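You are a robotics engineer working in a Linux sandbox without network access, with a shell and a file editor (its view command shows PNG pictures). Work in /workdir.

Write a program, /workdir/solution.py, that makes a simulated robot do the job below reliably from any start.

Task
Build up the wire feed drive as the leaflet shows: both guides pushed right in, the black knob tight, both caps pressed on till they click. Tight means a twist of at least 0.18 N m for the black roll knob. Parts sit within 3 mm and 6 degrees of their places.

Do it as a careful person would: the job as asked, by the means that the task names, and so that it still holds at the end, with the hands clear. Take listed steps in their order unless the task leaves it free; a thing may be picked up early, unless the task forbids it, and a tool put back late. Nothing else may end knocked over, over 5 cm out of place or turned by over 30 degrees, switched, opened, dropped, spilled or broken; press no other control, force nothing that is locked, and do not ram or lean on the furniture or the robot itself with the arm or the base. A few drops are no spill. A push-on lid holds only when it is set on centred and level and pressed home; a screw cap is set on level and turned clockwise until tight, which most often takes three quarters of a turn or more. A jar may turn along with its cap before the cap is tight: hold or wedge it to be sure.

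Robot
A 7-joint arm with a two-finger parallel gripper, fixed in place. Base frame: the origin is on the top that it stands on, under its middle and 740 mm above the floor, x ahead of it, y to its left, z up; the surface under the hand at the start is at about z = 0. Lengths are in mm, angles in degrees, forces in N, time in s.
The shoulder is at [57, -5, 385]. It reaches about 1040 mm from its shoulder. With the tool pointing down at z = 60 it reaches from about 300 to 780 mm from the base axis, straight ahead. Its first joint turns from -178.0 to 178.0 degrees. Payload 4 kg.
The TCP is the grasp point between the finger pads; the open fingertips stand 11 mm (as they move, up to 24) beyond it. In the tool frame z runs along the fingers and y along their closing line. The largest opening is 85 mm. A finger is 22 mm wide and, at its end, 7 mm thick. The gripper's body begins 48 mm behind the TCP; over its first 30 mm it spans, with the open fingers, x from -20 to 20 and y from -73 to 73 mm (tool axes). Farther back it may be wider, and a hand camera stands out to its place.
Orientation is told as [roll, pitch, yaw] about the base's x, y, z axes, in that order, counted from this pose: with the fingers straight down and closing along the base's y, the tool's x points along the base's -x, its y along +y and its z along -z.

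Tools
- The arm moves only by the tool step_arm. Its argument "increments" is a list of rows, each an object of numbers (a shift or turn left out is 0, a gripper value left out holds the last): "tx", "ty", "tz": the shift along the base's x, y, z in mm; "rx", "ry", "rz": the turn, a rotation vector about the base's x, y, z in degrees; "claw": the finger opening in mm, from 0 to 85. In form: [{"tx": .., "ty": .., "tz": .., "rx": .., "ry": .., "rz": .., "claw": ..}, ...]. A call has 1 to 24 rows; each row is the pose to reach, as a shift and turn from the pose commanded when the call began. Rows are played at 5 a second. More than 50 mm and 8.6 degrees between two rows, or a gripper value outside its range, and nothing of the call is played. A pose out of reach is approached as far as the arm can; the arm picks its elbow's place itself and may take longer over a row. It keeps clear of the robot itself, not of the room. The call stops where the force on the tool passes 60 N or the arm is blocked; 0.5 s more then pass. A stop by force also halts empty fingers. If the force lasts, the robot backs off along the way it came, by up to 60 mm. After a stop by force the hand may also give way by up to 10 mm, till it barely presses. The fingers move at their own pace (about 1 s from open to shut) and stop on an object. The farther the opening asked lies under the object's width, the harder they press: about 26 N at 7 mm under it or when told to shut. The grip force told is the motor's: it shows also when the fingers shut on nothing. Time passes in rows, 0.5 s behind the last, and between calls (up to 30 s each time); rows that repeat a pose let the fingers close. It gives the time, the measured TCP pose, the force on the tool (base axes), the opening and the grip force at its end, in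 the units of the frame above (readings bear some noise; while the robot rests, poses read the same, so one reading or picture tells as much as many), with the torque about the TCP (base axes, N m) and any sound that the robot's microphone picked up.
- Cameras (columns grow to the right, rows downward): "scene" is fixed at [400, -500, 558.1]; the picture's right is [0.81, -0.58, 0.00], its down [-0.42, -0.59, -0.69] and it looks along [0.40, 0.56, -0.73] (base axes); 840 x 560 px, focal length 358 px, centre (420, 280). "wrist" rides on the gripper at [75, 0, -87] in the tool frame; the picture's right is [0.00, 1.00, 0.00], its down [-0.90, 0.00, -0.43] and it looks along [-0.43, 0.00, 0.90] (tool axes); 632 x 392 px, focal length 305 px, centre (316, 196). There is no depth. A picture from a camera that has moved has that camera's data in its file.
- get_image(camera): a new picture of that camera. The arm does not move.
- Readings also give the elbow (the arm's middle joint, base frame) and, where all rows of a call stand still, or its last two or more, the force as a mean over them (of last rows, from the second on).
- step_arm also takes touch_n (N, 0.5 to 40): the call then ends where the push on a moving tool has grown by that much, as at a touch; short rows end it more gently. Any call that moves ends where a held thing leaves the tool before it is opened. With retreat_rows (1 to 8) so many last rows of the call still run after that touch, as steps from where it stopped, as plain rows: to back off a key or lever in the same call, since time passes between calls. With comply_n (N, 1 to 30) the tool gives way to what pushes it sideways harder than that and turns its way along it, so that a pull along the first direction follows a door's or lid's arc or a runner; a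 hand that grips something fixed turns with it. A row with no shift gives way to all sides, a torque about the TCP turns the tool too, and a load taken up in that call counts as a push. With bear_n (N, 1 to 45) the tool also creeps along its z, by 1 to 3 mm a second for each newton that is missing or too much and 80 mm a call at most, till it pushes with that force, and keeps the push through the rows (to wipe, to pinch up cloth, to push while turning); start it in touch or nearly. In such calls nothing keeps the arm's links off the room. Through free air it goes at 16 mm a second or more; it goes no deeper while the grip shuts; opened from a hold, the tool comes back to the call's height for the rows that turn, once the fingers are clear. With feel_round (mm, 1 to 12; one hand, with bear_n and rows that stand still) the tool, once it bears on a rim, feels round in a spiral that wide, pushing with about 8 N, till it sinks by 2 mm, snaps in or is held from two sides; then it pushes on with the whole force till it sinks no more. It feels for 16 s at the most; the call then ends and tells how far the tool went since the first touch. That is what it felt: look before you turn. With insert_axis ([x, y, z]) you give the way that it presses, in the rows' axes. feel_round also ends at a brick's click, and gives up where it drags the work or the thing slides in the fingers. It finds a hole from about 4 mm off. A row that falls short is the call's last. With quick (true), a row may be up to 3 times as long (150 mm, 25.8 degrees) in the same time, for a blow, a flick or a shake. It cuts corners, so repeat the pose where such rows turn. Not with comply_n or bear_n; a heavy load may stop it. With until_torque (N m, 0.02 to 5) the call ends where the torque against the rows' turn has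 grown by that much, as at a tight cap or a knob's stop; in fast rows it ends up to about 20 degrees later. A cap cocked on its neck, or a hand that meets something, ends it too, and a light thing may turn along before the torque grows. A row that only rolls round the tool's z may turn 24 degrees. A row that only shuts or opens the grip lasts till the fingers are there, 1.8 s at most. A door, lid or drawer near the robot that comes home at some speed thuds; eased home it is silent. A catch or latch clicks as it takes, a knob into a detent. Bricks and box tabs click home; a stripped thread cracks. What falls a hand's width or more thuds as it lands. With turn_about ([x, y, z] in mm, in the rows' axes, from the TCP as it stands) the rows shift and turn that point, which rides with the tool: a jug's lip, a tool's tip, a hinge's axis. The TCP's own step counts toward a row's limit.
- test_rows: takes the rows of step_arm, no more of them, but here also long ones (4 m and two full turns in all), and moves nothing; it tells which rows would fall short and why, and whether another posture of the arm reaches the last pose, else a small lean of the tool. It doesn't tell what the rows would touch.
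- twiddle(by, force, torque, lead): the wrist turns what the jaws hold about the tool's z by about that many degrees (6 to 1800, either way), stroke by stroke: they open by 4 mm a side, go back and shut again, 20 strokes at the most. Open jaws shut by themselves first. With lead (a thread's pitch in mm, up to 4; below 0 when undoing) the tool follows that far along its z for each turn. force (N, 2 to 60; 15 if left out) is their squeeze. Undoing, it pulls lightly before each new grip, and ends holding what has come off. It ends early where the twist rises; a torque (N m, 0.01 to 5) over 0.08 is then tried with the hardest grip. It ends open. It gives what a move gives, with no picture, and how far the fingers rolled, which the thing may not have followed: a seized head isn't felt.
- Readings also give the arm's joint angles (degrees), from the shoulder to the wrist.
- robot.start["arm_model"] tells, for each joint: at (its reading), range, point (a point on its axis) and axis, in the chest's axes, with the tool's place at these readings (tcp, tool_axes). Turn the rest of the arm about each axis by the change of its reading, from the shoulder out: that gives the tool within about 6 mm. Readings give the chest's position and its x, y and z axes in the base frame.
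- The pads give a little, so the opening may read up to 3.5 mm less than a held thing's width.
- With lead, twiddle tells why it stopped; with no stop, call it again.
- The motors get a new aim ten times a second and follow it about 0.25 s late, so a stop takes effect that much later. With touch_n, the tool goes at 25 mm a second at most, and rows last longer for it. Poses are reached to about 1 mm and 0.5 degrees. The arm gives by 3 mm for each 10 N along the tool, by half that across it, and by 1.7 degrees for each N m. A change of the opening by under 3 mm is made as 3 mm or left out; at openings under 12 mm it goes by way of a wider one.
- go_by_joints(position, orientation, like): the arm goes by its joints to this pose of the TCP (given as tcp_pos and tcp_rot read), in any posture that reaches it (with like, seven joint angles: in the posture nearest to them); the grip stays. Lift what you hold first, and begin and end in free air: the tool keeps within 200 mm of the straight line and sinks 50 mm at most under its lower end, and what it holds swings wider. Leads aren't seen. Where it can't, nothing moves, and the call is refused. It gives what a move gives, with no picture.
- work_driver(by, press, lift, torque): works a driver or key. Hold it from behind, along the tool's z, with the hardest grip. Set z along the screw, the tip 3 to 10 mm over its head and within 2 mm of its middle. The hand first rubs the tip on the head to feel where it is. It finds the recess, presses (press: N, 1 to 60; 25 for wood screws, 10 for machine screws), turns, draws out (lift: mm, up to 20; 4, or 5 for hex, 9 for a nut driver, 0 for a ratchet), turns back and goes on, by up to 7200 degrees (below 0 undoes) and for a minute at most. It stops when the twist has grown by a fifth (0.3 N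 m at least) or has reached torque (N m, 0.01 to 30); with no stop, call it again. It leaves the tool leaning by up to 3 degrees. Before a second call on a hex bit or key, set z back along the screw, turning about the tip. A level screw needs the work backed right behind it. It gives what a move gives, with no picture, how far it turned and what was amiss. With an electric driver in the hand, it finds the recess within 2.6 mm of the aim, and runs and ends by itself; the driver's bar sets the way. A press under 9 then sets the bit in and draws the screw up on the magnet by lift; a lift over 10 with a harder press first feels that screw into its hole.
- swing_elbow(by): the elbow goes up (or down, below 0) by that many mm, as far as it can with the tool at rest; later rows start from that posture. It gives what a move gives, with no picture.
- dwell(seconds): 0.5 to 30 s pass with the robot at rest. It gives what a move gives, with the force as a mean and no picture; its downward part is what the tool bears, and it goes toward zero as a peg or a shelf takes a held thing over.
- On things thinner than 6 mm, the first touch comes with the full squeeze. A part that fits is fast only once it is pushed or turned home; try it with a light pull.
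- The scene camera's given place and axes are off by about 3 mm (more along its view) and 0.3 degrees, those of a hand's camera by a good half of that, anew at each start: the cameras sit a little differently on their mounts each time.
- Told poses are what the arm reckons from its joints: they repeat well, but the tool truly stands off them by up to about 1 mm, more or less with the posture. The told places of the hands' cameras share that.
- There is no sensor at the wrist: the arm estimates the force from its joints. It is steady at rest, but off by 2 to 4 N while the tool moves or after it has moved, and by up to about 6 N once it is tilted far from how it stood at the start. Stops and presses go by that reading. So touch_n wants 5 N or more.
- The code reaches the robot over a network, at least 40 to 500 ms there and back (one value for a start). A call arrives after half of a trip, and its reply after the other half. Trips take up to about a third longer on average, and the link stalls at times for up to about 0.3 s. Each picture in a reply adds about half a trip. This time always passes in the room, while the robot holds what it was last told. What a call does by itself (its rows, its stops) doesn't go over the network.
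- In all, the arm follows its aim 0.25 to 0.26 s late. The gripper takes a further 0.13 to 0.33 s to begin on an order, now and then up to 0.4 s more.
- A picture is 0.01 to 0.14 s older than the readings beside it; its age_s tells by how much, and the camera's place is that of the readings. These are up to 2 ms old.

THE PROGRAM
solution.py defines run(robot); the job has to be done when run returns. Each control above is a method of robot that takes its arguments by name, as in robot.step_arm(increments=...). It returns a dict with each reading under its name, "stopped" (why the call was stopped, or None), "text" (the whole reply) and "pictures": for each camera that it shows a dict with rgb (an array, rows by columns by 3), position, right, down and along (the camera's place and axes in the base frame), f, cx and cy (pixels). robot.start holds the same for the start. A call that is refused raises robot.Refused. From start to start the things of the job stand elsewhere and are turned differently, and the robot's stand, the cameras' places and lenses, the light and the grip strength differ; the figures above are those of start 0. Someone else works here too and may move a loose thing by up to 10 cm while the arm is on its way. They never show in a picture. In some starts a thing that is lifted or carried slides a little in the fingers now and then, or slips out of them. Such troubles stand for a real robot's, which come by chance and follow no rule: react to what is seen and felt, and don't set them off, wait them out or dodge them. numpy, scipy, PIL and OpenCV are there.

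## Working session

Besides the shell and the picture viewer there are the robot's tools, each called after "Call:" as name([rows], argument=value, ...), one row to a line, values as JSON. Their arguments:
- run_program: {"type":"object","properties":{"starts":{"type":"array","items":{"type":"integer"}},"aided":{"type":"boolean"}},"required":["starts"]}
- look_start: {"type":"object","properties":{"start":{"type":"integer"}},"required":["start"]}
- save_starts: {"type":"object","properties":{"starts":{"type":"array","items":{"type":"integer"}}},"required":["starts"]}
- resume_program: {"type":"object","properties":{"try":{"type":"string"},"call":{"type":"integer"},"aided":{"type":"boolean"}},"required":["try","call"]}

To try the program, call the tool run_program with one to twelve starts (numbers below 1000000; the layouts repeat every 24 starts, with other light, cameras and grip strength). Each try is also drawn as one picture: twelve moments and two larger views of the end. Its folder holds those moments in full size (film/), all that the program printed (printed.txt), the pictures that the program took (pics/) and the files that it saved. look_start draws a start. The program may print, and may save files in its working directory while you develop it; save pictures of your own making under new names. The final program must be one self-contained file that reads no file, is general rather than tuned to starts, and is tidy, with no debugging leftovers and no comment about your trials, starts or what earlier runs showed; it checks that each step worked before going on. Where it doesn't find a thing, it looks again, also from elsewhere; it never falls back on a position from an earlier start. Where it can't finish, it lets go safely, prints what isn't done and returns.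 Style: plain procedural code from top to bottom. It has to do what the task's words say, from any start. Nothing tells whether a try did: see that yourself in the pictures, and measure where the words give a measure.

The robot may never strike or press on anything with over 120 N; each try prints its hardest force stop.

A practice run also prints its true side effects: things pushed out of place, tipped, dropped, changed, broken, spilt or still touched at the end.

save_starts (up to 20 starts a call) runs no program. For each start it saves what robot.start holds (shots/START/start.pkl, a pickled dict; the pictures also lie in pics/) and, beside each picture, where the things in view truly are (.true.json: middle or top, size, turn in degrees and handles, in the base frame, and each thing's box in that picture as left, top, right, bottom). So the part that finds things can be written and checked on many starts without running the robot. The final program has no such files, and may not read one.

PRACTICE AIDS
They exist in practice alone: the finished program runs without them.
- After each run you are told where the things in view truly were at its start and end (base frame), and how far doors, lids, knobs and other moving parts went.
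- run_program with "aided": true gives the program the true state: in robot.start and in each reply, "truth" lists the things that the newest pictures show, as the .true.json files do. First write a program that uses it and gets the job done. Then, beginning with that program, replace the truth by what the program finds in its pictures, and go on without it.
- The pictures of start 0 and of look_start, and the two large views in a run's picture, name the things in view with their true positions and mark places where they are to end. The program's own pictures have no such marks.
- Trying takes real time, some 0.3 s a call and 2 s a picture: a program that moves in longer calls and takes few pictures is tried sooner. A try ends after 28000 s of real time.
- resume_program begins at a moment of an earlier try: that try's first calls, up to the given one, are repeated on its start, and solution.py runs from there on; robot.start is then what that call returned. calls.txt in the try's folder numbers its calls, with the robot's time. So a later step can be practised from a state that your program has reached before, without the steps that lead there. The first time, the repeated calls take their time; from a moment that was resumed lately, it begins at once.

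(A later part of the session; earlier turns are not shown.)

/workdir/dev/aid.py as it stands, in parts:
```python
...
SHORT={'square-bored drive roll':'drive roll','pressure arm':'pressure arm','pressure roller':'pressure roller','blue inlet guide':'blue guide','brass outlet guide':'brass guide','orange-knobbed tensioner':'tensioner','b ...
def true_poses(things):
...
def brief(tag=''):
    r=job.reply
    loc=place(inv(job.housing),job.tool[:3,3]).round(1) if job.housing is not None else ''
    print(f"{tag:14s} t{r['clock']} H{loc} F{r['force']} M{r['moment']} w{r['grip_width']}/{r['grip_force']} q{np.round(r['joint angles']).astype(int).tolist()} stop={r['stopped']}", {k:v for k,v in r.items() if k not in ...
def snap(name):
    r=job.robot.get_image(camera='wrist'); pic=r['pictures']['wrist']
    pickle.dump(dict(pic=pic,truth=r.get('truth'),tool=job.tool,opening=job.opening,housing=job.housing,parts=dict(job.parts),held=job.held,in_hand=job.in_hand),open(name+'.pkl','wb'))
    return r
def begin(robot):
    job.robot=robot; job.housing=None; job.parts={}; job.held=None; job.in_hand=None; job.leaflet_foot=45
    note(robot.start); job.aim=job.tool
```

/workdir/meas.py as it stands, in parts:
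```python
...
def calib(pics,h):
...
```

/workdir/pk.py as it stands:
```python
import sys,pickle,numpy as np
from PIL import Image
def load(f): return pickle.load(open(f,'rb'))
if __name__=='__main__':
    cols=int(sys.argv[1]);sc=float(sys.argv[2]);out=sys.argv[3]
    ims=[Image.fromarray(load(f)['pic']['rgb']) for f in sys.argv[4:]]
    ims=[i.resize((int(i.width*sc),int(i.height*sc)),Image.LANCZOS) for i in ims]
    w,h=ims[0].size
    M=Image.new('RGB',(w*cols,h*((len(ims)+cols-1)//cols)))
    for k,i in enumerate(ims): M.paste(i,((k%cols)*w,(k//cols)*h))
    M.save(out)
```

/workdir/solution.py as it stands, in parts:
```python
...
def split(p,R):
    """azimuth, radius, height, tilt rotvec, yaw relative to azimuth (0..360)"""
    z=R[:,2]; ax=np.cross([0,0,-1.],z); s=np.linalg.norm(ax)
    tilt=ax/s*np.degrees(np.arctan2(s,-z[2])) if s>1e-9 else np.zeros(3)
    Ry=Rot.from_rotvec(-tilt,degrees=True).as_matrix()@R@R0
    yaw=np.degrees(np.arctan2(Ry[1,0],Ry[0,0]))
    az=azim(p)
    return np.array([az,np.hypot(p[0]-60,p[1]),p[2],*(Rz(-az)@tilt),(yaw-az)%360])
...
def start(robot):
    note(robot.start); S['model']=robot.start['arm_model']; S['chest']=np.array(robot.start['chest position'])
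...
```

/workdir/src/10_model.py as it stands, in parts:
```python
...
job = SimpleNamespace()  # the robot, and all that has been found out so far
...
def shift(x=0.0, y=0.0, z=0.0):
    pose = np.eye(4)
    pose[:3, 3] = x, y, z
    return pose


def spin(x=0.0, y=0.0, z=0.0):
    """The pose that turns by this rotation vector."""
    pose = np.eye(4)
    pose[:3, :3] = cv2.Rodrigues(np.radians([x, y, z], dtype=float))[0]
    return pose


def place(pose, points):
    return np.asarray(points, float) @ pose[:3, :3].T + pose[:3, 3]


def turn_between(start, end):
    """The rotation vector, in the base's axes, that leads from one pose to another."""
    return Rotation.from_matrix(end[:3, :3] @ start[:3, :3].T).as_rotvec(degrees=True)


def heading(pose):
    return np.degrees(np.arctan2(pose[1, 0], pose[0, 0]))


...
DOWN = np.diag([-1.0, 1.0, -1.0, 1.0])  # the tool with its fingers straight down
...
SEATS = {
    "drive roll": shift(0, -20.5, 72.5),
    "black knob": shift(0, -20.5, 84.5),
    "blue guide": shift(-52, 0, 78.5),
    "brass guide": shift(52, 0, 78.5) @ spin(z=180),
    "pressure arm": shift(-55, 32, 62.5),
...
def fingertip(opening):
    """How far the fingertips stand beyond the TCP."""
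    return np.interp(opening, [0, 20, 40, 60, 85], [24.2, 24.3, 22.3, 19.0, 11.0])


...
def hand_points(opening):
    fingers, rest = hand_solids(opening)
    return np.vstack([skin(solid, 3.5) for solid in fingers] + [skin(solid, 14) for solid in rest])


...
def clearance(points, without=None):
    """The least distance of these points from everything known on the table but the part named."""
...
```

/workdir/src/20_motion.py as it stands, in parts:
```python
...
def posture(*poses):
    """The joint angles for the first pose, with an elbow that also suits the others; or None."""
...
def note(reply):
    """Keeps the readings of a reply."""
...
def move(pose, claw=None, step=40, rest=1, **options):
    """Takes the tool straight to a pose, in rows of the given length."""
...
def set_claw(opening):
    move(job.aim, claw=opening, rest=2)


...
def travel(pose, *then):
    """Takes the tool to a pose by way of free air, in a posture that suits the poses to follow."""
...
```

```bash
cd /workdir && sed -n '/^def camof/,/^def Rz/p;/^def sq/,$p' meas.py > dev/cal.py && sed -i '1i from scipy import ndimage as ndi\nRot=Rotation' dev/cal.py && cat > dev/x1.py <<'E'
def hand(pose,yaw,tip,w,x=0,y=0):
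    return pose@shift(x,y,tip+fingertip(w))@spin(z=yaw)@DOWN
GR={'drive roll':(40,1.5),'black knob':(30,10),'red cap':(22,4),'yellow cap':(18,4),'pressure roller':(30,4),'pressure arm':(22,12),'tensioner':(6,5),'blue guide':(15,-5),'brass guide':(15,-5)}
def pick(name,yaws,x=0,y=0,gap=14):
    w,tip=GR[name]; P=job.parts[name]
    best=None
    for yaw in yaws:
        T=hand(P,yaw,tip,w,x,y); H=shift(z=55)@T
        c=clearance(place(T,hand_points(w+gap)),name)
        if posture(H,T) is not None and (best is None or min(c,15)>best[0]): best=(min(c,15),T,H,yaw)
    c,T,H,yaw=best; print('PICK',name,'clear',round(c,1),'yaw',yaw)
    set_claw(85); travel(H,T); snap(name.split()[-1]+name[0]+'_hover')
    set_claw(w+gap); move(shift(z=15)@T); move(T,touch_n=8); brief('down')
    set_claw(0); brief('shut')
    job.held=name; job.in_hand=inv(T)@P
    move(shift(z=100)@T); brief('lifted'); snap(name.split()[-1]+name[0]+'_lift')
def down_to(S,rise):
    T=job.housing@S@inv(job.in_hand)
    print('seat clearance',clearance(place(T,hand_points(GR[job.held][0])),job.held).round(1),clearance(place(T,hand_points(GR[job.held][0]+6)),job.held).round(1))
    travel(shift(z=rise+25)@T,T); snap(job.held.split()[-1]+job.held[0]+'_over')
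    move(shift(z=rise)@T); brief('hover')
    e=T[:3,3]-job.tool[:3,3]; print('err',e[:2].round(2),turn_between(job.tool,T).round(2))
    move(shift(e[0],e[1],-2)@T,step=3,touch_n=8); brief('touch'); left=job.tool[2,3]-T[2,3]; print('LEFT',round(left,1))
    return T,left
def feel(T,n=15):
    r=move(job.aim,bear_n=n,feel_round=3,rest=2); brief('feel'); print(r['text'][-400:]); print('LEFT',round(job.tool[2,3]-T[2,3],1))
def leave(name,gap=6):
    set_claw(GR[name][0]+gap); job.held=None; job.parts[name]=job.housing@SEATS[name]
    move(shift(z=60)@job.aim); r=snap(name.split()[-1]+name[0]+'_left')
    for t in r['truth']:
        if SHORT.get(t['name'])==name: print('TRUE',place(inv(job.housing),t['centre']).round(1),t['yaw']-round(heading(job.housing)),t['tilt'])
def setup(robot):
    begin(robot)
    job.parts=true_poses(robot.start['truth']); print(list(job.parts))
    b,c=job.parts['blue guide'],job.parts['brass guide']
    H=spin(z=heading(b)); H[:3,3]=(b[:3,3]+c[:3,3])/2; H=H@shift(-206,20,0); H[2,3]=0; job.housing=H
    move(shift(z=350-job.tool[2,3])@job.tool)
    pics=[]
    for yaw,z in ((180,190),(0,140),(90,150),(270,190)):
        T=H@shift(0,0,z)@spin(z=yaw)@DOWN@shift(-30,0,0)
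        travel(T); brief('cal'); pics.append(snap('cal%d'%yaw)['pictures']['wrist'])
    x=calib(pics,(H[0,3],H[1,3],heading(H))); job.housing=shift(x[0],x[1],0)@spin(z=x[3]); np.save('cal.npy',x)
def run(robot):
    setup(robot)
    n='drive roll'; pick(n,[0,90,180,270])
    yaw=heading(inv(job.in_hand)); k=yaw  # hand yaw 180 at the seat
    S=SEATS[n]@spin(z=0)@DOWN@job.in_hand; S[:3,3]=SEATS[n][:3,3]
    T,left=down_to(S,28)
    if left>2: feel(T)
    leave(n)
    n='black knob'; pick(n,range(0,360,30))
    S=SEATS[n]@DOWN@job.in_hand; S[:3,3]=SEATS[n][:3,3]
    T,left=down_to(S,18)
    for k in range(4):
        r=note(robot.twiddle(by=1800,torque=0.3,lead=1.0)); job.aim=job.tool; brief('twiddle'); print(r['text']); print('LEFT',round(job.tool[2,3]-T[2,3],1))
        if 'twist' in r['text'] or r['stopped']: break
    leave(n,12)
E
cat src/10_model.py src/20_motion.py dev/aid.py dev/cal.py dev/x1.py > solution.py; python -c "import solution"
```

```text
(no output)
```

Call:
run_program(starts=[4], aided=true)

```text
start 4: the program ran to its end; ended at 292 s after 50 calls; force stops 0; side effects: none; picture: runs/010_start4/film.png
truly, at the start (base frame, mm): square-bored drive roll middle [376.0, 513.0, 6.0], turned 107.0 degrees; pressure arm middle [183.0, 566.0, 20.0], turned 18.0 degrees; pressure roller middle [272.0, 485.0, 6.0], turned -33.0 degrees; blue inlet guide middle [355.0, 163.0, 18.0], turned -180.0 degrees; brass outlet guide middle [295.0, 167.0, 18.0], turned 0.0 degrees; orange-knobbed tensioner middle [385.0, 637.0, 10.0], turned 178.0 degrees; black roll knob middle [217.0, 401.0, 12.0], turned 121.0 degrees; red pivot cap middle [186.0, 307.0, 8.0], turned 128.0 degrees; yellow axle cap middle [247.0, 353.0,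 8.0], turned 3.0 degrees
truly, at the end (base frame, mm): square-bored drive roll middle [325.0, 370.0, 78.0], turned -3.0 degrees; pressure arm middle [183.0, 566.0, 20.0], turned 18.0 degrees; pressure roller middle [272.0, 485.0, 6.0], turned -33.0 degrees; blue inlet guide middle [355.0, 163.0, 18.0], turned -180.0 degrees; brass outlet guide middle [295.0, 167.0, 18.0], turned 0.0 degrees; orange-knobbed tensioner middle [385.0, 637.0, 10.0], turned 178.0 degrees; black roll knob middle [325.0, 370.0, 96.0], turned -121.0 degrees; red pivot cap middle [186.0, 307.0, 8.0], turned 128.0 degrees; yellow axle cap middle [247.0, 353.0, 8.0], turned 3.0 degrees; feed drive leaflet middle [530.0, 405.0, 133.0], turned -89.0 degrees; red tray middle [300.0, -20.0, 12.0], turned -90.0 degrees
2.2] M[-0.18, -0.01, -0.07] w29.6/25.7 q[53, 42, -2, 105, 2, 33, 34] stop=stopped in row 7: the force on the tool changed by as much as was asked; the commanded pose now lies on the row's line, as far along as the tool got {"joints allow a turn about the tool's z of": [270.0, -190.0], 'stopped in row 7': "the force on the tool changed by as much as was asked; the commanded pose now lies on the row's line, as far along as the tool got"}
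LEFT 5.2
twiddle        t175.3 H[-1.000e-01 -2.140e+01  1.209e+02] F[0.8, -1.4, 1.1] M[-0.19, 0.28, -0.16] w44.5/0.1 q[83, 50, 46, 106, -51, 47, -170] stop=None {'mean force': [0.87, -1.39, 1.16], 'fingers rolled': 970.0, 'strokes': 6}
clock: 175.3
tcp_pos: [324.2, 369.8, 120.9]
tcp_rot: [0.7, 0.1, 19.5]
force: [0.8, -1.4, 1.1]
mean force: [0.87, -1.39, 1.16]
moment: [-0.19, 0.28, -0.16]
grip_width: 44.5
grip_force: 0.1
joint angles: [83.3, 50.2, 46.3, 106.3, -51.0, 46.6, -169.9]
elbow: [105.0, 323.1, 651.1]
chest position: [-0.1, -0.1, 385.0]
chest axes: [[1.0, 0.0, 0.0], [0.0, 1.0, 0.0], [0.0, 0.0, 1.0]]
fingers rolled: 970.0
strokes: 6
LEFT 3.1
twiddle        t236.3 H[ -0.3 -21.3 119.5] F[2.0, -0.2, 1.3] M[-0.27, 0.34, -0.01] w44.5/0.1 q[84, 51, 47, 106, -50, 46, -171] stop=None {'mean force': [1.69, 0.05, 1.54], 'fingers rolled': 720.0, 'strokes': 5}
clock: 236.3
tcp_pos: [324.3, 370.0, 119.5]
tcp_rot: [-0.2, -0.3, 19.3]
force: [2.0, -0.2, 1.3]
mean force: [1.69, 0.05, 1.54]
moment: [-0.27, 0.34, -0.01]
grip_width: 44.5
grip_force: 0.1
joint angles: [84.1, 50.6, 46.7, 106.0, -50.3, 46.4, -171.2]
elbow: [101.1, 326.0, 648.1]
chest position: [-0.1, -0.1, 385.0]
chest axes: [[1.0, 0.0, 0.0], [0.0, 1.0, 0.0], [0.0, 0.0, 1.0]]
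fingers rolled: 720.0
strokes: 5
LEFT 1.7
twiddle        t289.2 H[ -0.4 -21.5 118.5] F[-0.4, -0.3, 1.3] M[0.01, 0.2, -0.26] w44.5/0.0 q[63, 43, 13, 105, -16, 34, -67] stop=the twist at the wrist rose to the torque asked for {'mean force': [-0.38, -0.13, 1.34], 'fingers rolled': 450.0, 'strokes': 5}
clock: 289.2
tcp_pos: [324.1, 370.1, 118.5]
tcp_rot: [0.0, 0.1, 153.2]
force: [-0.4, -0.3, 1.3]
mean force: [-0.38, -0.13, 1.34]
moment: [0.01, 0.2, -0.26]
grip_width: 44.5
grip_force: 0.0
joint angles: [62.8, 43.1, 12.6, 105.1, -15.5, 33.5, -67.3]
elbow: [197.0, 253.9, 690.9]
chest position: [-0.1, -0.1, 385.0]
chest axes: [[1.0, 0.0, 0.0], [0.0, 1.0, 0.0], [0.0, 0.0, 1.0]]
fingers rolled: 450.0
strokes: 5
stopped: the twist at the wrist rose to the torque asked for
LEFT 0.7
TRUE [ -0.3 -20.6  96. ] -31.0 0
```

```bash
cd /workdir && cut -c1-260 runs/010_start4/printed.txt | head -50; cd runs/010_start4; python ../../pk.py 3 1.0 ../../v/a.png rolld_hover.pkl rolld_lift.pkl rolld_over.pkl rolld_left.pkl knobb_hover.pkl knobb_lift.pkl knobb_over.pkl knobb_left.pkl cal0.pkl
```

```text
['drive roll', 'pressure arm', 'pressure roller', 'blue guide', 'brass guide', 'tensioner', 'black knob', 'red cap', 'yellow cap']
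cal            t13.4 H[-30.2  -0.5 189.4] F[0.1, 1.2, 1.7] M[-0.4, 0.16, -0.17] w85.3/0.0 q[56, 39, 2, 94, -2, 47, -142] stop=None 
cal            t23.6 H[ 30.   -0.2 140.3] F[0.4, -0.2, 0.5] M[-0.13, 0.04, -0.01] w85.3/0.1 q[49, 40, -1, 106, 2, 34, 38] stop=None 
cal            t29.2 H[  0.4  29.9 149.5] F[-0.6, 0.1, 1.0] M[-0.22, -0.31, 0.1] w85.3/0.2 q[49, 42, -1, 97, 1, 41, 130] stop=None 
cal            t39.6 H[  0.2 -30.2 189.5] F[-0.1, -0.7, 0.2] M[-0.04, 0.05, -0.01] w85.3/0.0 q[56, 34, 1, 103, -1, 42, -54] stop=None 
[ 3.4557e+02  3.6956e+02  8.8640e+01 -9.0260e+01  1.7000e-01  1.2200e+00
 -6.1000e-01 -1.1000e-01  6.0000e-02  3.0000e-02  1.0000e-02] 0.10986781757876896
PICK drive roll clear -5.2 yaw 270
down           t56.4 H[-146.1   29.7   26.1] F[-0.1, 3.2, 4.1] M[-0.5, -0.08, -0.01] w54.1/0.1 q[58, 66, -2, 69, 3, 45, 137] stop=None {"joints allow a turn about the tool's z of": [350.0, -70.0]}
shut           t58.3 H[-143.8   29.7   23.5] F[0.9, -0.2, 0.8] M[-0.15, 0.24, -0.05] w40.1/26.1 q[57, 66, -2, 70, 3, 44, 137] stop=None {'mean force': [0.74, 0.54, 1.43], "joints allow a turn about the tool's z of": [350.0, -70.0]}
lifted         t59.7 H[-143.1   30.4  124.7] F[0.2, -1.0, -1.6] M[-0.01, 0.09, -0.07] w40.1/26.2 q[57, 56, -2, 70, 2, 54, 138] stop=None {"joints allow a turn about the tool's z of": [350.0, -70.0]}
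seat clearance 9.2 12.0
hover          t69.9 H[  0.  -20.  124.4] F[-1.3, -1.2, -0.7] M[0.06, -0.17, 0.02] w40.1/26.1 q[54, 42, -1, 105, 1, 33, 35] stop=None {"joints allow a turn about the tool's z of": [270.0, -200.0]}
err [-0.53  0.05] [-0.1   0.   -0.16]
touch          t72.9 H[ -0.2 -21.4  95.5] F[-0.4, -0.5, 3.6] M[-0.19, 0.1, 0.15] w40.1/26.1 q[54, 46, 0, 105, -1, 29, 36] stop=None {"joints allow a turn about the tool's z of": [270.0, -200.0]}
LEFT -0.8
TRUE [ -0.3 -20.6  78. ] 87.0 0
PICK black knob clear 15 yaw 30
down           t92.6 H[ -30.9 -128.5   33.2] F[-0.4, -0.5, 2.6] M[-0.09, -0.09, -0.19] w44.5/0.0 q[69, 52, 1, 110, -2, 18, -95] stop=None {"joints allow a turn about the tool's z of": [140.0, -340.0]}
shut           t94.4 H[ -30.7 -128.5   33.2] F[-0.4, -0.6, 2.8] M[-0.08, -0.08, -0.2] w29.6/25.9 q[69, 52, 1, 110, -2, 18, -95] stop=None {'mean force': [-0.38, -0.57, 2.8], "joints allow a turn about the tool's z of": [140.0, -340.0]}
lifted         t95.9 H[ -30.8 -128.7  134.1] F[1.7, 0.9, 0.8] M[-0.28, 0.22, 0.0] w29.6/25.8 q[70, 39, 2, 109, -3, 32, -95] stop=None {"joints allow a turn about the tool's z of": [130.0, -330.0]}
seat clearance 10.0 10.6
hover          t107.1 H[  0.5 -20.5 135.8] F[0.6, -1.5, 1.5] M[0.0, 0.24, -0.15] w29.6/26.1 q[53, 41, -2, 104, 2, 35, 34] stop=None {"joints allow a turn about the tool's z of": [270.0, -200.0]}
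err [-0.03  0.55] [ 0.    0.   -0.16]
touch          t109.2 H[ -0.4 -21.5 123. ] F[-0.9, 0.0, 2.2] M[-0.18, -0.01, -0.07] w29.6/25.7 q[53, 42, -2, 105, 2, 33, 34] stop=stopped in row 7: the force on the tool changed by as much as was asked; the commanded pose now lies on the row's line, as far alo
LEFT 5.2
twiddle        t175.3 H[-1.000e-01 -2.140e+01  1.209e+02] F[0.8, -1.4, 1.1] M[-0.19, 0.28, -0.16] w44.5/0.1 q[83, 50, 46, 106, -51, 47, -170] stop=None {'mean force': [0.87, -1.39, 1.16], 'fingers rolled': 970.0, 'strokes': 6}
clock: 175.3
tcp_pos: [324.2, 369.8, 120.9]
tcp_rot: [0.7, 0.1, 19.5]
force: [0.8, -1.4, 1.1]
mean force: [0.87, -1.39, 1.16]
moment: [-0.19, 0.28, -0.16]
grip_width: 44.5
grip_force: 0.1
joint angles: [83.3, 50.2, 46.3, 106.3, -51.0, 46.6, -169.9]
elbow: [105.0, 323.1, 651.1]
chest position: [-0.1, -0.1, 385.0]
chest axes: [[1.0, 0.0, 0.0], [0.0, 1.0, 0.0], [0.0, 0.0, 1.0]]
fingers rolled: 970.0
strokes: 6
LEFT 3.1
twiddle        t236.3 H[ -0.3 -21.3 119.5] F[2.0, -0.2, 1.3] M[-0.27, 0.34, -0.01] w44.5/0.1 q[84, 51, 47, 106, -50, 46, -171] stop=None {'mean force': [1.69, 0.05, 1.54], 'fingers rolled': 720.0, 'strokes': 5}
clock: 236.3
tcp_pos: [324.3, 370.0, 119.5]
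tcp_rot: [-0.2, -0.3, 19.3]
force: [2.0, -0.2, 1.3]
mean force: [1.69, 0.05, 1.54]
moment: [-0.27, 0.34, -0.01]
grip_width: 44.5
```

View /workdir/v/a.png

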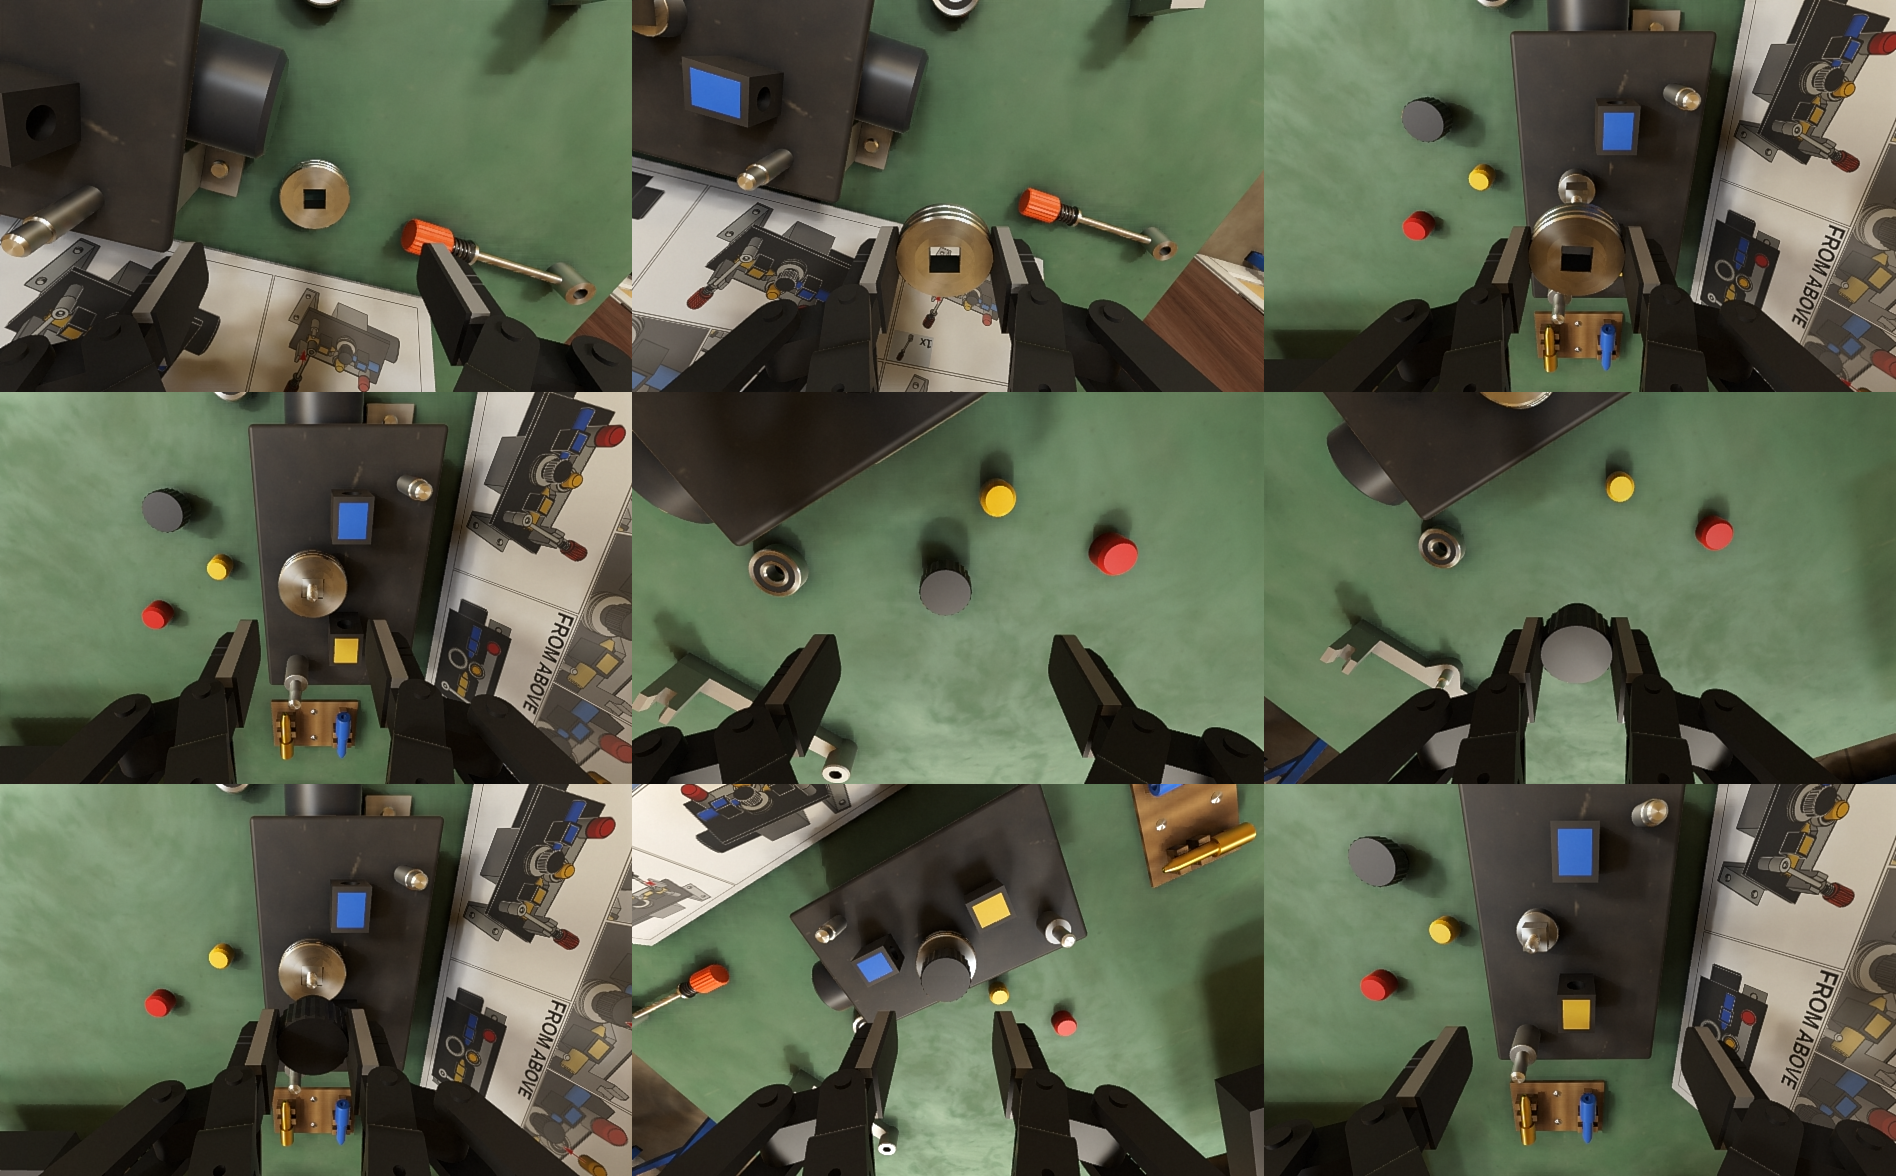

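```bash
cd /workdir && sed -i '/^def run/,$d' dev/x1.py && sed -i "s/'pictures','taken')}/'pictures','taken','mean force',\"joints allow a turn about the tool's z of\") and not k.startswith('stopped')}/; s/stop={r\['stopped'\]}/stop={str(r['stopped'])[:60]}/" dev/aid.py && echo "np.set_printoptions(suppress=True,linewidth=200)" >> dev/aid.py && cat > dev/x2.py <<'E'
def seat_for(n,yaw):
    S=SEATS[n]@spin(z=yaw)@DOWN@job.in_hand; S[:3,3]=SEATS[n][:3,3]; return S
def true_of(name):
    r=snap('t%d'%job.reply['clock'])
    for t in r['truth']:
        if SHORT.get(t['name'])==name: print('TRUE',name,place(inv(job.housing),t['centre']).round(1),t['yaw']-round(heading(job.housing)),t['tilt'])
def guide(n):
    pick(n,[180],x=-14,gap=10)
    T=job.housing@SEATS[n]@inv(job.in_hand); ax=(job.housing@SEATS[n])[:3,0]
    back=lambda d: shift(*(-d*ax))@T
    travel(shift(z=45)@back(42),T); snap(n[:4]+'_over'); move(back(42)); brief('front'); snap(n[:4]+'_front')
    e=back(42)[:3,3]-job.tool[:3,3]; print('err',e.round(2))
    move(back(-2),step=3,touch_n=12); brief('in'); print('LEFT',((T[:3,3]-job.tool[:3,3])@ax).round(1)); true_of(n)
    move(back(-6),step=1,touch_n=35); brief('in2'); print('LEFT',((T[:3,3]-job.tool[:3,3])@ax).round(1)); true_of(n)
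    leave(n,4)
def cap(n,yaw):
    pick(n,range(0,360,30))
    T,left=down_to(seat_for(n,yaw),15); true_of(n)
    r=move(shift(z=-12)@T,step=1,touch_n=38); brief('press'); print('LEFT',round(job.tool[2,3]-T[2,3],1)); true_of(n)
    leave(n,4)
def run(robot):
    setup(robot)
    n='drive roll'; job.parts[n]=job.parts[n]; pick(n,[0,180])
    T,left=down_to(seat_for(n,0),28)
    if left>2: feel(T)
    leave(n)
    guide('blue guide'); guide('brass guide')
    n='pressure arm'; pick(n,[90])
    T,left=down_to(SEATS[n],37)
    if left>2: feel(T)
    leave(n)
    cap('red cap',90)
    n='pressure roller'; pick(n,range(0,360,30))
    T,left=down_to(seat_for(n,90),26)
    if left>2: feel(T)
    leave(n,3)
    cap('yellow cap',90)
    n='tensioner'; pick(n,[0],x=30,gap=16)
    T,left=down_to(SEATS[n],23)
    if left>2: feel(T)
    leave(n,10)
    travel(job.housing@shift(0,0,160)@spin(z=90)@DOWN); snap('end')
E
cat src/10_model.py src/20_motion.py dev/aid.py dev/cal.py dev/x1.py dev/x2.py > solution.py; python -c "import solution"
```

```text
(no output)
```

Call:
run_program(starts=[4], aided=true)

```text
start 4: the program crashed; ended at 332 s after 160 calls; force stops 0; side effects: none; picture: runs/011_start4/film.png
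truly, at the start (base frame, mm): square-bored drive roll middle [376.0, 513.0, 6.0], turned 107.0 degrees; pressure arm middle [183.0, 566.0, 20.0], turned 18.0 degrees; pressure roller middle [272.0, 485.0, 6.0], turned -33.0 degrees; blue inlet guide middle [355.0, 163.0, 18.0], turned -180.0 degrees; brass outlet guide middle [295.0, 167.0, 18.0], turned 0.0 degrees; orange-knobbed tensioner middle [385.0, 637.0, 10.0], turned 178.0 degrees; black roll knob middle [217.0, 401.0, 12.0], turned 121.0 degrees; red pivot cap middle [186.0, 307.0, 8.0], turned 128.0 degrees; yellow axle cap middle [247.0, 353.0, 8.0], turned 3.0 degrees
truly, at the end (base frame, mm): square-bored drive roll middle [325.0, 370.0, 78.0], turned -90.0 degrees; pressure arm middle [370.0, 361.0, 82.0], turned -89.0 degrees; pressure roller middle [267.0, 478.0, 6.0], turned -31.0 degrees; blue inlet guide middle [345.0, 430.0, 79.0], turned -79.0 degrees; brass outlet guide middle [345.0, 318.0, 78.0], turned -129.0 degrees; orange-knobbed tensioner middle [385.0, 637.0, 10.0], turned 178.0 degrees; black roll knob middle [217.0, 401.0, 12.0], turned 121.0 degrees; red pivot cap middle [382.0, 424.0, 99.0], turned 16.0 degrees; yellow axle cap middle [362.0, 370.0, 94.0], turned 0.0 degrees; feed drive leaflet middle [530.0, 405.0, 133.0], turned -89.0 degrees
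0.1   0.1  -0.06]
touch          t281.1 H[  0.1  15.3 116.8] F[0.8, -1.3, 2.4] M[-0.13, 0.06, -0.03] w0.0/16.2 q[50, 45, -1, 100, 1, 35, 128] stop=stopped in row 6: the force on the tool changed by as much a 
LEFT 17.0
feel           t298.3 H[  3.4  14.6 116.5] F[2.4, -0.3, 10.2] M[-0.17, -0.01, -0.06] w0.0/21.3 q[50, 44, -1, 102, 2, 33, 127] stop=None {'the tool went since the first touch': [-1.1, -3.5, -0.1]}
ce: [2.2, -0.3, 9.95]
moment: [-0.17, -0.01, -0.06]
grip_width: 0.0
grip_force: 21.3
joint angles: [49.6, 44.2, -1.4, 101.7, 2.1, 33.3, 127.2]
elbow: [253.9, 220.0, 686.0]
joints allow a turn about the tool's z of: [360.0, -100.0]
the tool went since the first touch: [-1.1, -3.5, -0.1]
chest position: [-0.1, -0.1, 385.0]
chest axes: [[1.0, 0.0, 0.0001], [0.0, 1.0, 0.0001], [-0.0001, -0.0001, 1.0]]
LEFT 16.7
TRUE [-108.1  -79.1    6. ] 59.0 0
PICK yellow cap clear 12.0 yaw 0
down           t313.7 H[ 17.4 -98.6  27.9] F[0.6, 0.0, 1.2] M[-0.06, 0.05, 0.1] w32.0/0.0 q[61, 52, -1, 116, 5, 13, 116] stop=None 
shut           t315.5 H[ 17.4 -98.7  28. ] F[0.6, 0.1, 1.2] M[-0.08, 0.03, 0.11] w18.0/25.7 q[61, 52, -1, 116, 5, 13, 116] stop=None 
lifted         t317.0 H[ 17.4 -98.6 128.2] F[-0.2, 0.6, 1.2] M[-0.17, 0.01, -0.03] w18.0/25.5 q[60, 38, -3, 115, 4, 27, 117] stop=None 
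seat clearance 4.0 4.4
hover          t322.4 H[ -0.1  15.9 127.4] F[0.2, -0.6, 0.4] M[0.13, 0.08, -0.03] w18.0/25.6 q[50, 44, 0, 100, 1, 37, 128] stop=None 
err [-0.42 -0.09] [ 0.2  -0.1   0.04]
touch          t324.5 H[  0.2  14.9 113.5] F[0.5, -0.1, 0.5] M[-0.13, 0.07, 0.03] w18.0/25.8 q[50, 45, -1, 100, 1, 35, 128] stop=stopped in row 7: the force on the tool changed by as much a 
LEFT 0.7
TRUE yellow cap [ 0.5 15.4 94. ] 90.0 0
press          t328.1 H[ -0.4  16.1 110.7] F[-4.6, -6.2, 20.5] M[-0.11, 0.02, 0.12] w18.0/25.6 q[50, 46, -1, 100, 1, 35, 128] stop=None 
LEFT -2.1
TRUE yellow cap [-0.5 16.4 93. ] 90.0 0
TRUE [-0.5 16.4 94. ] 90.0 0
Traceback (most recent call last):
  File "solution.py", line 439, in run
    n='tensioner'; pick(n,[0],x=30,gap=16)
                   ~~~~^^^^^^^^^^^^^^^^^^^
  File "solution.py", line 370, in pick
    c,T,H,yaw=best; print('PICK',name,'clear',round(c,1),'yaw',yaw)
    ^^^^^^^^^
TypeError: cannot unpack non-iterable NoneType object
```

```bash
cd /workdir && cut -c1-200 runs/011_start4/printed.txt | head -95; cd runs/011_start4; ls *.pkl | tr '\n' ' '; python ../../pk.py 4 0.75 ../../v/a.png guideb_hover.pkl  guideb_lift.pkl blue_front.pkl guideb_left.pkl armp_hover.pkl armp_lift.pkl armp_over.pkl armp_left.pkl capr_lift.pkl capr_over.pkl capr_left.pkl rollerp_hover.pkl rollerp_lift.pkl capy_lift.pkl capy_over.pkl capy_left.pkl
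```

```text
['drive roll', 'pressure arm', 'pressure roller', 'blue guide', 'brass guide', 'tensioner', 'black knob', 'red cap', 'yellow cap']
cal            t13.4 H[-30.2  -0.5 189.4] F[0.1, 1.2, 1.7] M[-0.4, 0.16, -0.17] w85.3/0.0 q[56, 39, 2, 94, -2, 47, -142] stop=None 
cal            t23.6 H[ 30.1   0.  140.3] F[0.1, 0.1, 0.6] M[-0.24, 0.16, -0.05] w85.3/0.1 q[49, 40, -2, 106, 2, 34, 38] stop=None 
cal            t29.3 H[  0.1  30.3 150. ] F[-1.1, 0.4, 0.6] M[-0.11, -0.23, 0.07] w85.3/0.2 q[49, 42, -1, 97, 1, 41, 130] stop=None 
cal            t39.6 H[  0.1 -29.4 190.2] F[-0.2, -0.5, 0.0] M[-0.07, -0.09, 0.0] w85.3/0.0 q[56, 34, 0, 103, 0, 42, -55] stop=None 
[345.58 369.58  88.49 -90.26   0.16   1.55  -0.8   -0.     0.02  -0.08  -0.03] 0.1346831879266239
PICK drive roll clear -29.3 yaw 0
down           t50.6 H[-143.3   29.8   24.2] F[0.4, -0.4, 0.6] M[-0.08, -0.01, -0.26] w54.4/0.1 q[59, 66, 1, 70, -1, 44, -131] stop=None 
shut           t52.5 H[-143.4   29.9   24.2] F[0.2, -0.5, 1.1] M[-0.06, -0.06, -0.26] w40.1/26.4 q[59, 66, 1, 70, -1, 44, -131] stop=None 
lifted         t53.9 H[-143.4   29.5  124.2] F[-0.5, -1.2, -0.1] M[-0.03, -0.01, 0.02] w40.1/25.7 q[58, 56, 0, 70, 0, 54, -132] stop=None 
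seat clearance 9.2 12.0
hover          t67.0 H[ -0.3 -20.3 124.5] F[0.2, -2.4, 0.1] M[0.3, 0.06, 0.0] w40.1/25.7 q[54, 42, 0, 105, 0, 33, 35] stop=None 
err [-0.22 -0.33] [0.   0.1  0.34]
touch          t70.0 H[ -0.7 -21.   96.2] F[-1.8, 0.2, 3.6] M[0.11, 0.24, 0.18] w40.1/26.0 q[54, 46, 0, 105, 0, 29, 35] stop=None 
LEFT -0.1
TRUE [ -0.3 -20.6  78. ] 0.0 0
PICK blue guide clear -3.6 yaw 180
down           t91.5 H[186.4  10.5  37.3] F[0.0, -0.9, 0.6] M[0.05, 0.01, 0.12] w25.5/0.0 q[32, 49, 0, 126, -5, 5, -117] stop=None 
shut           t93.2 H[186.3  10.5  37.5] F[0.1, -0.9, 0.9] M[0.05, 0.0, 0.12] w15.0/25.9 q[32, 49, 0, 126, -5, 5, -117] stop=None 
lifted         t94.6 H[186.7  10.5 137.8] F[1.1, -0.5, 0.3] M[-0.02, -0.03, -0.2] w15.0/25.8 q[33, 33, 2, 125, -3, 22, -118] stop=None 
front          t101.5 H[-107.7    0.4   97.5] F[0.8, -1.0, 1.4] M[-0.02, 0.09, -0.09] w15.0/26.1 q[60, 54, 2, 83, -3, 44, -147] stop=None 
err [-0.44  0.28  0.28]
in             t104.1 H[-95.2  -1.   97.7] F[-0.8, -0.8, 0.9] M[-0.1, -0.04, -0.15] w15.0/26.2 q[59, 52, 2, 86, -3, 42, -147] stop=stopped in row 9: the force on the tool changed by as much a 
LEFT 29.2
TRUE blue guide [-75.4  -0.9  78. ] 31.0 90
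in2            t109.8 H[-79.4  -1.2  99.9] F[-1.4, 28.3, -6.8] M[0.1, 0.1, -0.16] w15.0/25.2 q[58, 50, 1, 91, -3, 37, -144] stop=None 
LEFT 13.4
TRUE blue guide [-60.4  -0.8  79. ] 10.0 86
TRUE [-60.4  -0.8  79. ] 11.0 86
PICK brass guide clear 2.5 yaw 180
down           t134.6 H[222.8 -49.7  37.5] F[0.9, 1.1, 1.7] M[-0.22, 0.07, 0.06] w25.2/0.2 q[32, 49, 1, 138, 4, -8, 54] stop=None 
shut           t136.5 H[222.8 -49.8  37.5] F[1.0, 1.1, 1.8] M[-0.22, 0.07, 0.06] w15.0/25.3 q[32, 49, 1, 138, 4, -8, 54] stop=None 
lifted         t137.9 H[222.9 -49.7 138. ] F[0.1, -0.1, -0.3] M[-0.09, -0.05, -0.22] w15.0/26.3 q[30, 29, -2, 138, 5, 14, 53] stop=None 
front          t141.3 H[108.3  -0.4  97.3] F[0.4, 0.3, 0.6] M[-0.26, -0.04, 0.04] w15.0/25.7 q[42, 41, 0, 118, 0, 20, 47] stop=None 
err [0.39 0.28 0.48]
in             t143.8 H[94.4 -0.6 97.2] F[0.3, 0.9, -1.8] M[0.13, 0.05, -0.05] w15.0/25.9 q[44, 42, 0, 116, 0, 22, 46] stop=stopped in row 8: the force on the tool changed by as much a 
LEFT 28.4
TRUE brass guide [74.6 -0.2 78. ] -41.0 90
in2            t149.5 H[71.  -0.6 97.4] F[-0.2, -16.0, 3.2] M[-0.22, 0.16, -0.01] w15.0/25.6 q[47, 43, 0, 112, 0, 26, 43] stop=None 
LEFT 5.0
TRUE brass guide [51.6 -0.3 78. ] -41.0 90
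TRUE [51.6 -0.3 78. ] -39.0 90
PICK pressure arm clear 15 yaw 90
down           t173.2 H[-182.5 -227.1   36.9] F[-0.2, -0.5, 2.2] M[-0.02, -0.06, -0.21] w36.4/0.0 q[85, 60, 2, 82, -3, 38, -153] stop=None 
shut           t175.2 H[-182.5 -227.3   37. ] F[-0.1, -1.1, 1.3] M[-0.02, -0.04, -0.07] w22.1/25.8 q[85, 60, 2, 82, -3, 38, -153] stop=None 
lifted         t176.7 H[-182.1 -227.2  136.6] F[0.7, -1.6, -0.2] M[-0.07, 0.2, -0.26] w22.1/25.6 q[85, 50, 2, 82, -2, 48, -154] stop=None 
seat clearance 6.0 9.0
hover          t195.6 H[-55.7  31.9 135.8] F[0.1, -0.1, 0.2] M[0.11, -0.02, -0.02] w22.1/26.0 q[53, 47, -1, 88, 1, 44, 126] stop=None 
err [ 0.12 -0.67] [-0.1   0.1   0.14]
touch          t199.2 H[-55.2  31.2  98.9] F[-2.2, 0.2, 5.2] M[0.08, 0.03, -0.09] w22.1/25.5 q[52, 51, -1, 89, 1, 40, 125] stop=None 
LEFT 0.3
TRUE [ 8.5 23.5 82. ] 0.0 0
PICK red cap clear 15 yaw 0
down           t225.7 H[  63.7 -159.5   28.2] F[1.1, 0.1, 2.7] M[-0.04, 0.16, -0.02] w35.7/0.1 q[68, 51, 0, 128, -2, 1, -117] stop=None 
shut           t227.5 H[  63.8 -159.5   28.2] F[0.9, 0.4, 2.8] M[-0.07, 0.13, -0.03] w22.1/25.7 q[68, 51, 0, 128, -2, 1, -117] stop=None 
lifted         t229.0 H[  63.7 -159.7  128.4] F[1.2, 1.2, 1.8] M[-0.41, 0.25, -0.34] w22.1/25.7 q[69, 33, 2, 128, -4, 18, -116] stop=None 
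seat clearance 4.0 5.5
hover          t245.9 H[-55.7  32.  129.3] F[2.1, -1.4, 0.3] M[0.09, 0.31, -0.14] w22.1/25.8 q[52, 48, -1, 88, 1, 44, 126] stop=None 
err [ 0.02 -0.67] [-0.   -0.2   0.24]
touch          t247.6 H[-54.8  32.3 123. ] F[0.2, -0.2, 2.6] M[-0.05, 0.05, -0.09] w22.1/25.4 q[52, 49, -1, 88, 1, 43, 126] stop=stopped in row 5: the force on the tool changed by as much a 
LEFT 8.4
TRUE red cap [-54.6  33.2 103. ] 89.0 1
press          t252.8 H[-55.7  35.5 115.8] F[0.1, -5.9, 25.3] M[-0.13, -0.07, 0.01] w22.1/26.1 q[52, 50, -2, 88, 2, 42, 126] stop=None 
LEFT 1.2
TRUE red cap [-55.6  37.2  99. ] 94.0 37
TRUE [-55.6  37.2  99. ] 94.0 37
PICK pressure roller clear 10.8 yaw 0
down           t268.9 H[-115.1  -74.2   26.8] F[2.6, 0.0, 2.1] M[-0.25, 0.5, 0.0] w44.5/0.0 q[66, 59, -1, 88, 1, 33, 80] stop=None 
shut           t270.5 H[-115.2  -74.1   27.1] F[2.7, 0.0, 2.3] M[-0.25, 0.53, -0.01] w29.9/26.0 q[66, 59, -1, 88, 1, 33, 80] stop=None 
lifted         t271.9 H[-115.2  -73.8  127.9] F[0.8, -1.7, -0.5] M[0.23, 0.13, -0.2] w0.0/21.0 q[66, 48, -1, 88, 1, 44, 80] stop=stopped in row 4: the held thing left the tool; the commande 
seat clearance -0.5 -1.5
hover          t279.2 H[  0.3  15.6 126.2] F[0.7, -0.4, 0.5] M[-0.07, 0.11, -0.01] w0.0/21.1 q[50, 44, -1, 100, 1, 36, 128] stop=None 
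err [-0.12  0.31] [-0.1   0.1  -0.06]
touch          t281.1 H[  0.1  15.3 116.8] F[0.8, -1.3, 2.4] M[-0.13, 0.06, -0.03] w0.0/16.2 q[50, 45, -1, 100, 1, 35, 128] stop=stopped in row 6: the force on the tool changed by as much a 
LEFT 17.0
feel           t298.3 H[  3.4  14.6 116.5] F[2.4, -0.3, 10.2] M[-0.17, -0.01, -0.06] w0.0/21.3 q[50, 44, -1, 102, 2, 33, 127] stop=None {'the tool went since the first touch': [-1.1, -3.5, -0.1]}
ce: [2.2, -0.3, 9.95]
moment: [-0.17, -0.01, -0.06]
grip_width: 0.0
grip_force: 21.3
joint angles: [49.6, 44.2, -1.4, 101.7, 2.1, 33.3, 127.2]
elbow: [253.9, 220.0, 686.0]
joints allow a turn about the tool's z of: [360.0, -100.0]
the tool went since the first touch: [-1.1, -3.5, -0.1]
chest position: [-0.1, -0.1, 385.0]
chest axes: [[1.0, 0.0, 0.0001], [0.0, 1.0, 0.0001], [-0.0001, -0.0001, 1.0]]
LEFT 16.7
TRUE [-108.1  -79.1    6. ] 59.0 0
PICK yellow cap clear 12.0 yaw 0
down           t313.7 H[ 17.4 -98.6  27.9] F[0.6, 0.0, 1.2] M[-0.06, 0.05, 0.1] w32.0/0.0 q[61, 52, -1, 116, 5, 13, 116] stop=None 
shut           t315.5 H[ 17.4 -98.7  28. ] F[0.6, 0.1, 1.2] M[-0.08, 0.03, 0.11] w18.0/25.7 q[61, 52, -1, 116, 5, 13, 116] stop=None 
lifted         t317.0 H[ 17.4 -98.6 128.2] F[-0.2, 0.6, 1.2] M[-0.17, 0.01, -0.03] w18.0/25.5 q[60, 38, -3, 115, 4, 27, 117] stop=None 
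seat clearance 4.0 4.4
hover          t322.4 H[ -0.1  15.9 127.4] F[0.2, -0.6, 0.4] M[0.13, 0.08, -0.03] w18.0/25.6 q[50, 44, 0, 100, 1, 37, 128] stop=None 
err [-0.42 -0.09] [ 0.2  -0.1   0.04]
armp_hover.pkl armp_left.pkl armp_lift.pkl armp_over.pkl blue_front.pkl blue_over.pkl bras_front.pkl bras_over.pkl cal0.pkl cal180.pkl cal270.pkl cal90.pkl capr_hover.pkl capr_left.pkl capr_lift.pkl capr_over.pkl capy_hover.pkl capy_left.pkl capy_lift.pkl capy_over.pkl guideb_hover.pkl guideb_left.pkl guideb_lift.pkl rolld_hover.pkl rolld_left.pkl rolld_lift.pkl rolld_over.pkl rollerp_hover.pkl rollerp_left.pkl rollerp_lift.pkl rollerp_over.pkl t104.pkl t109.pkl t143.pkl t149.pkl t247.pkl t252.pkl t324.pkl t328.pkl 
```

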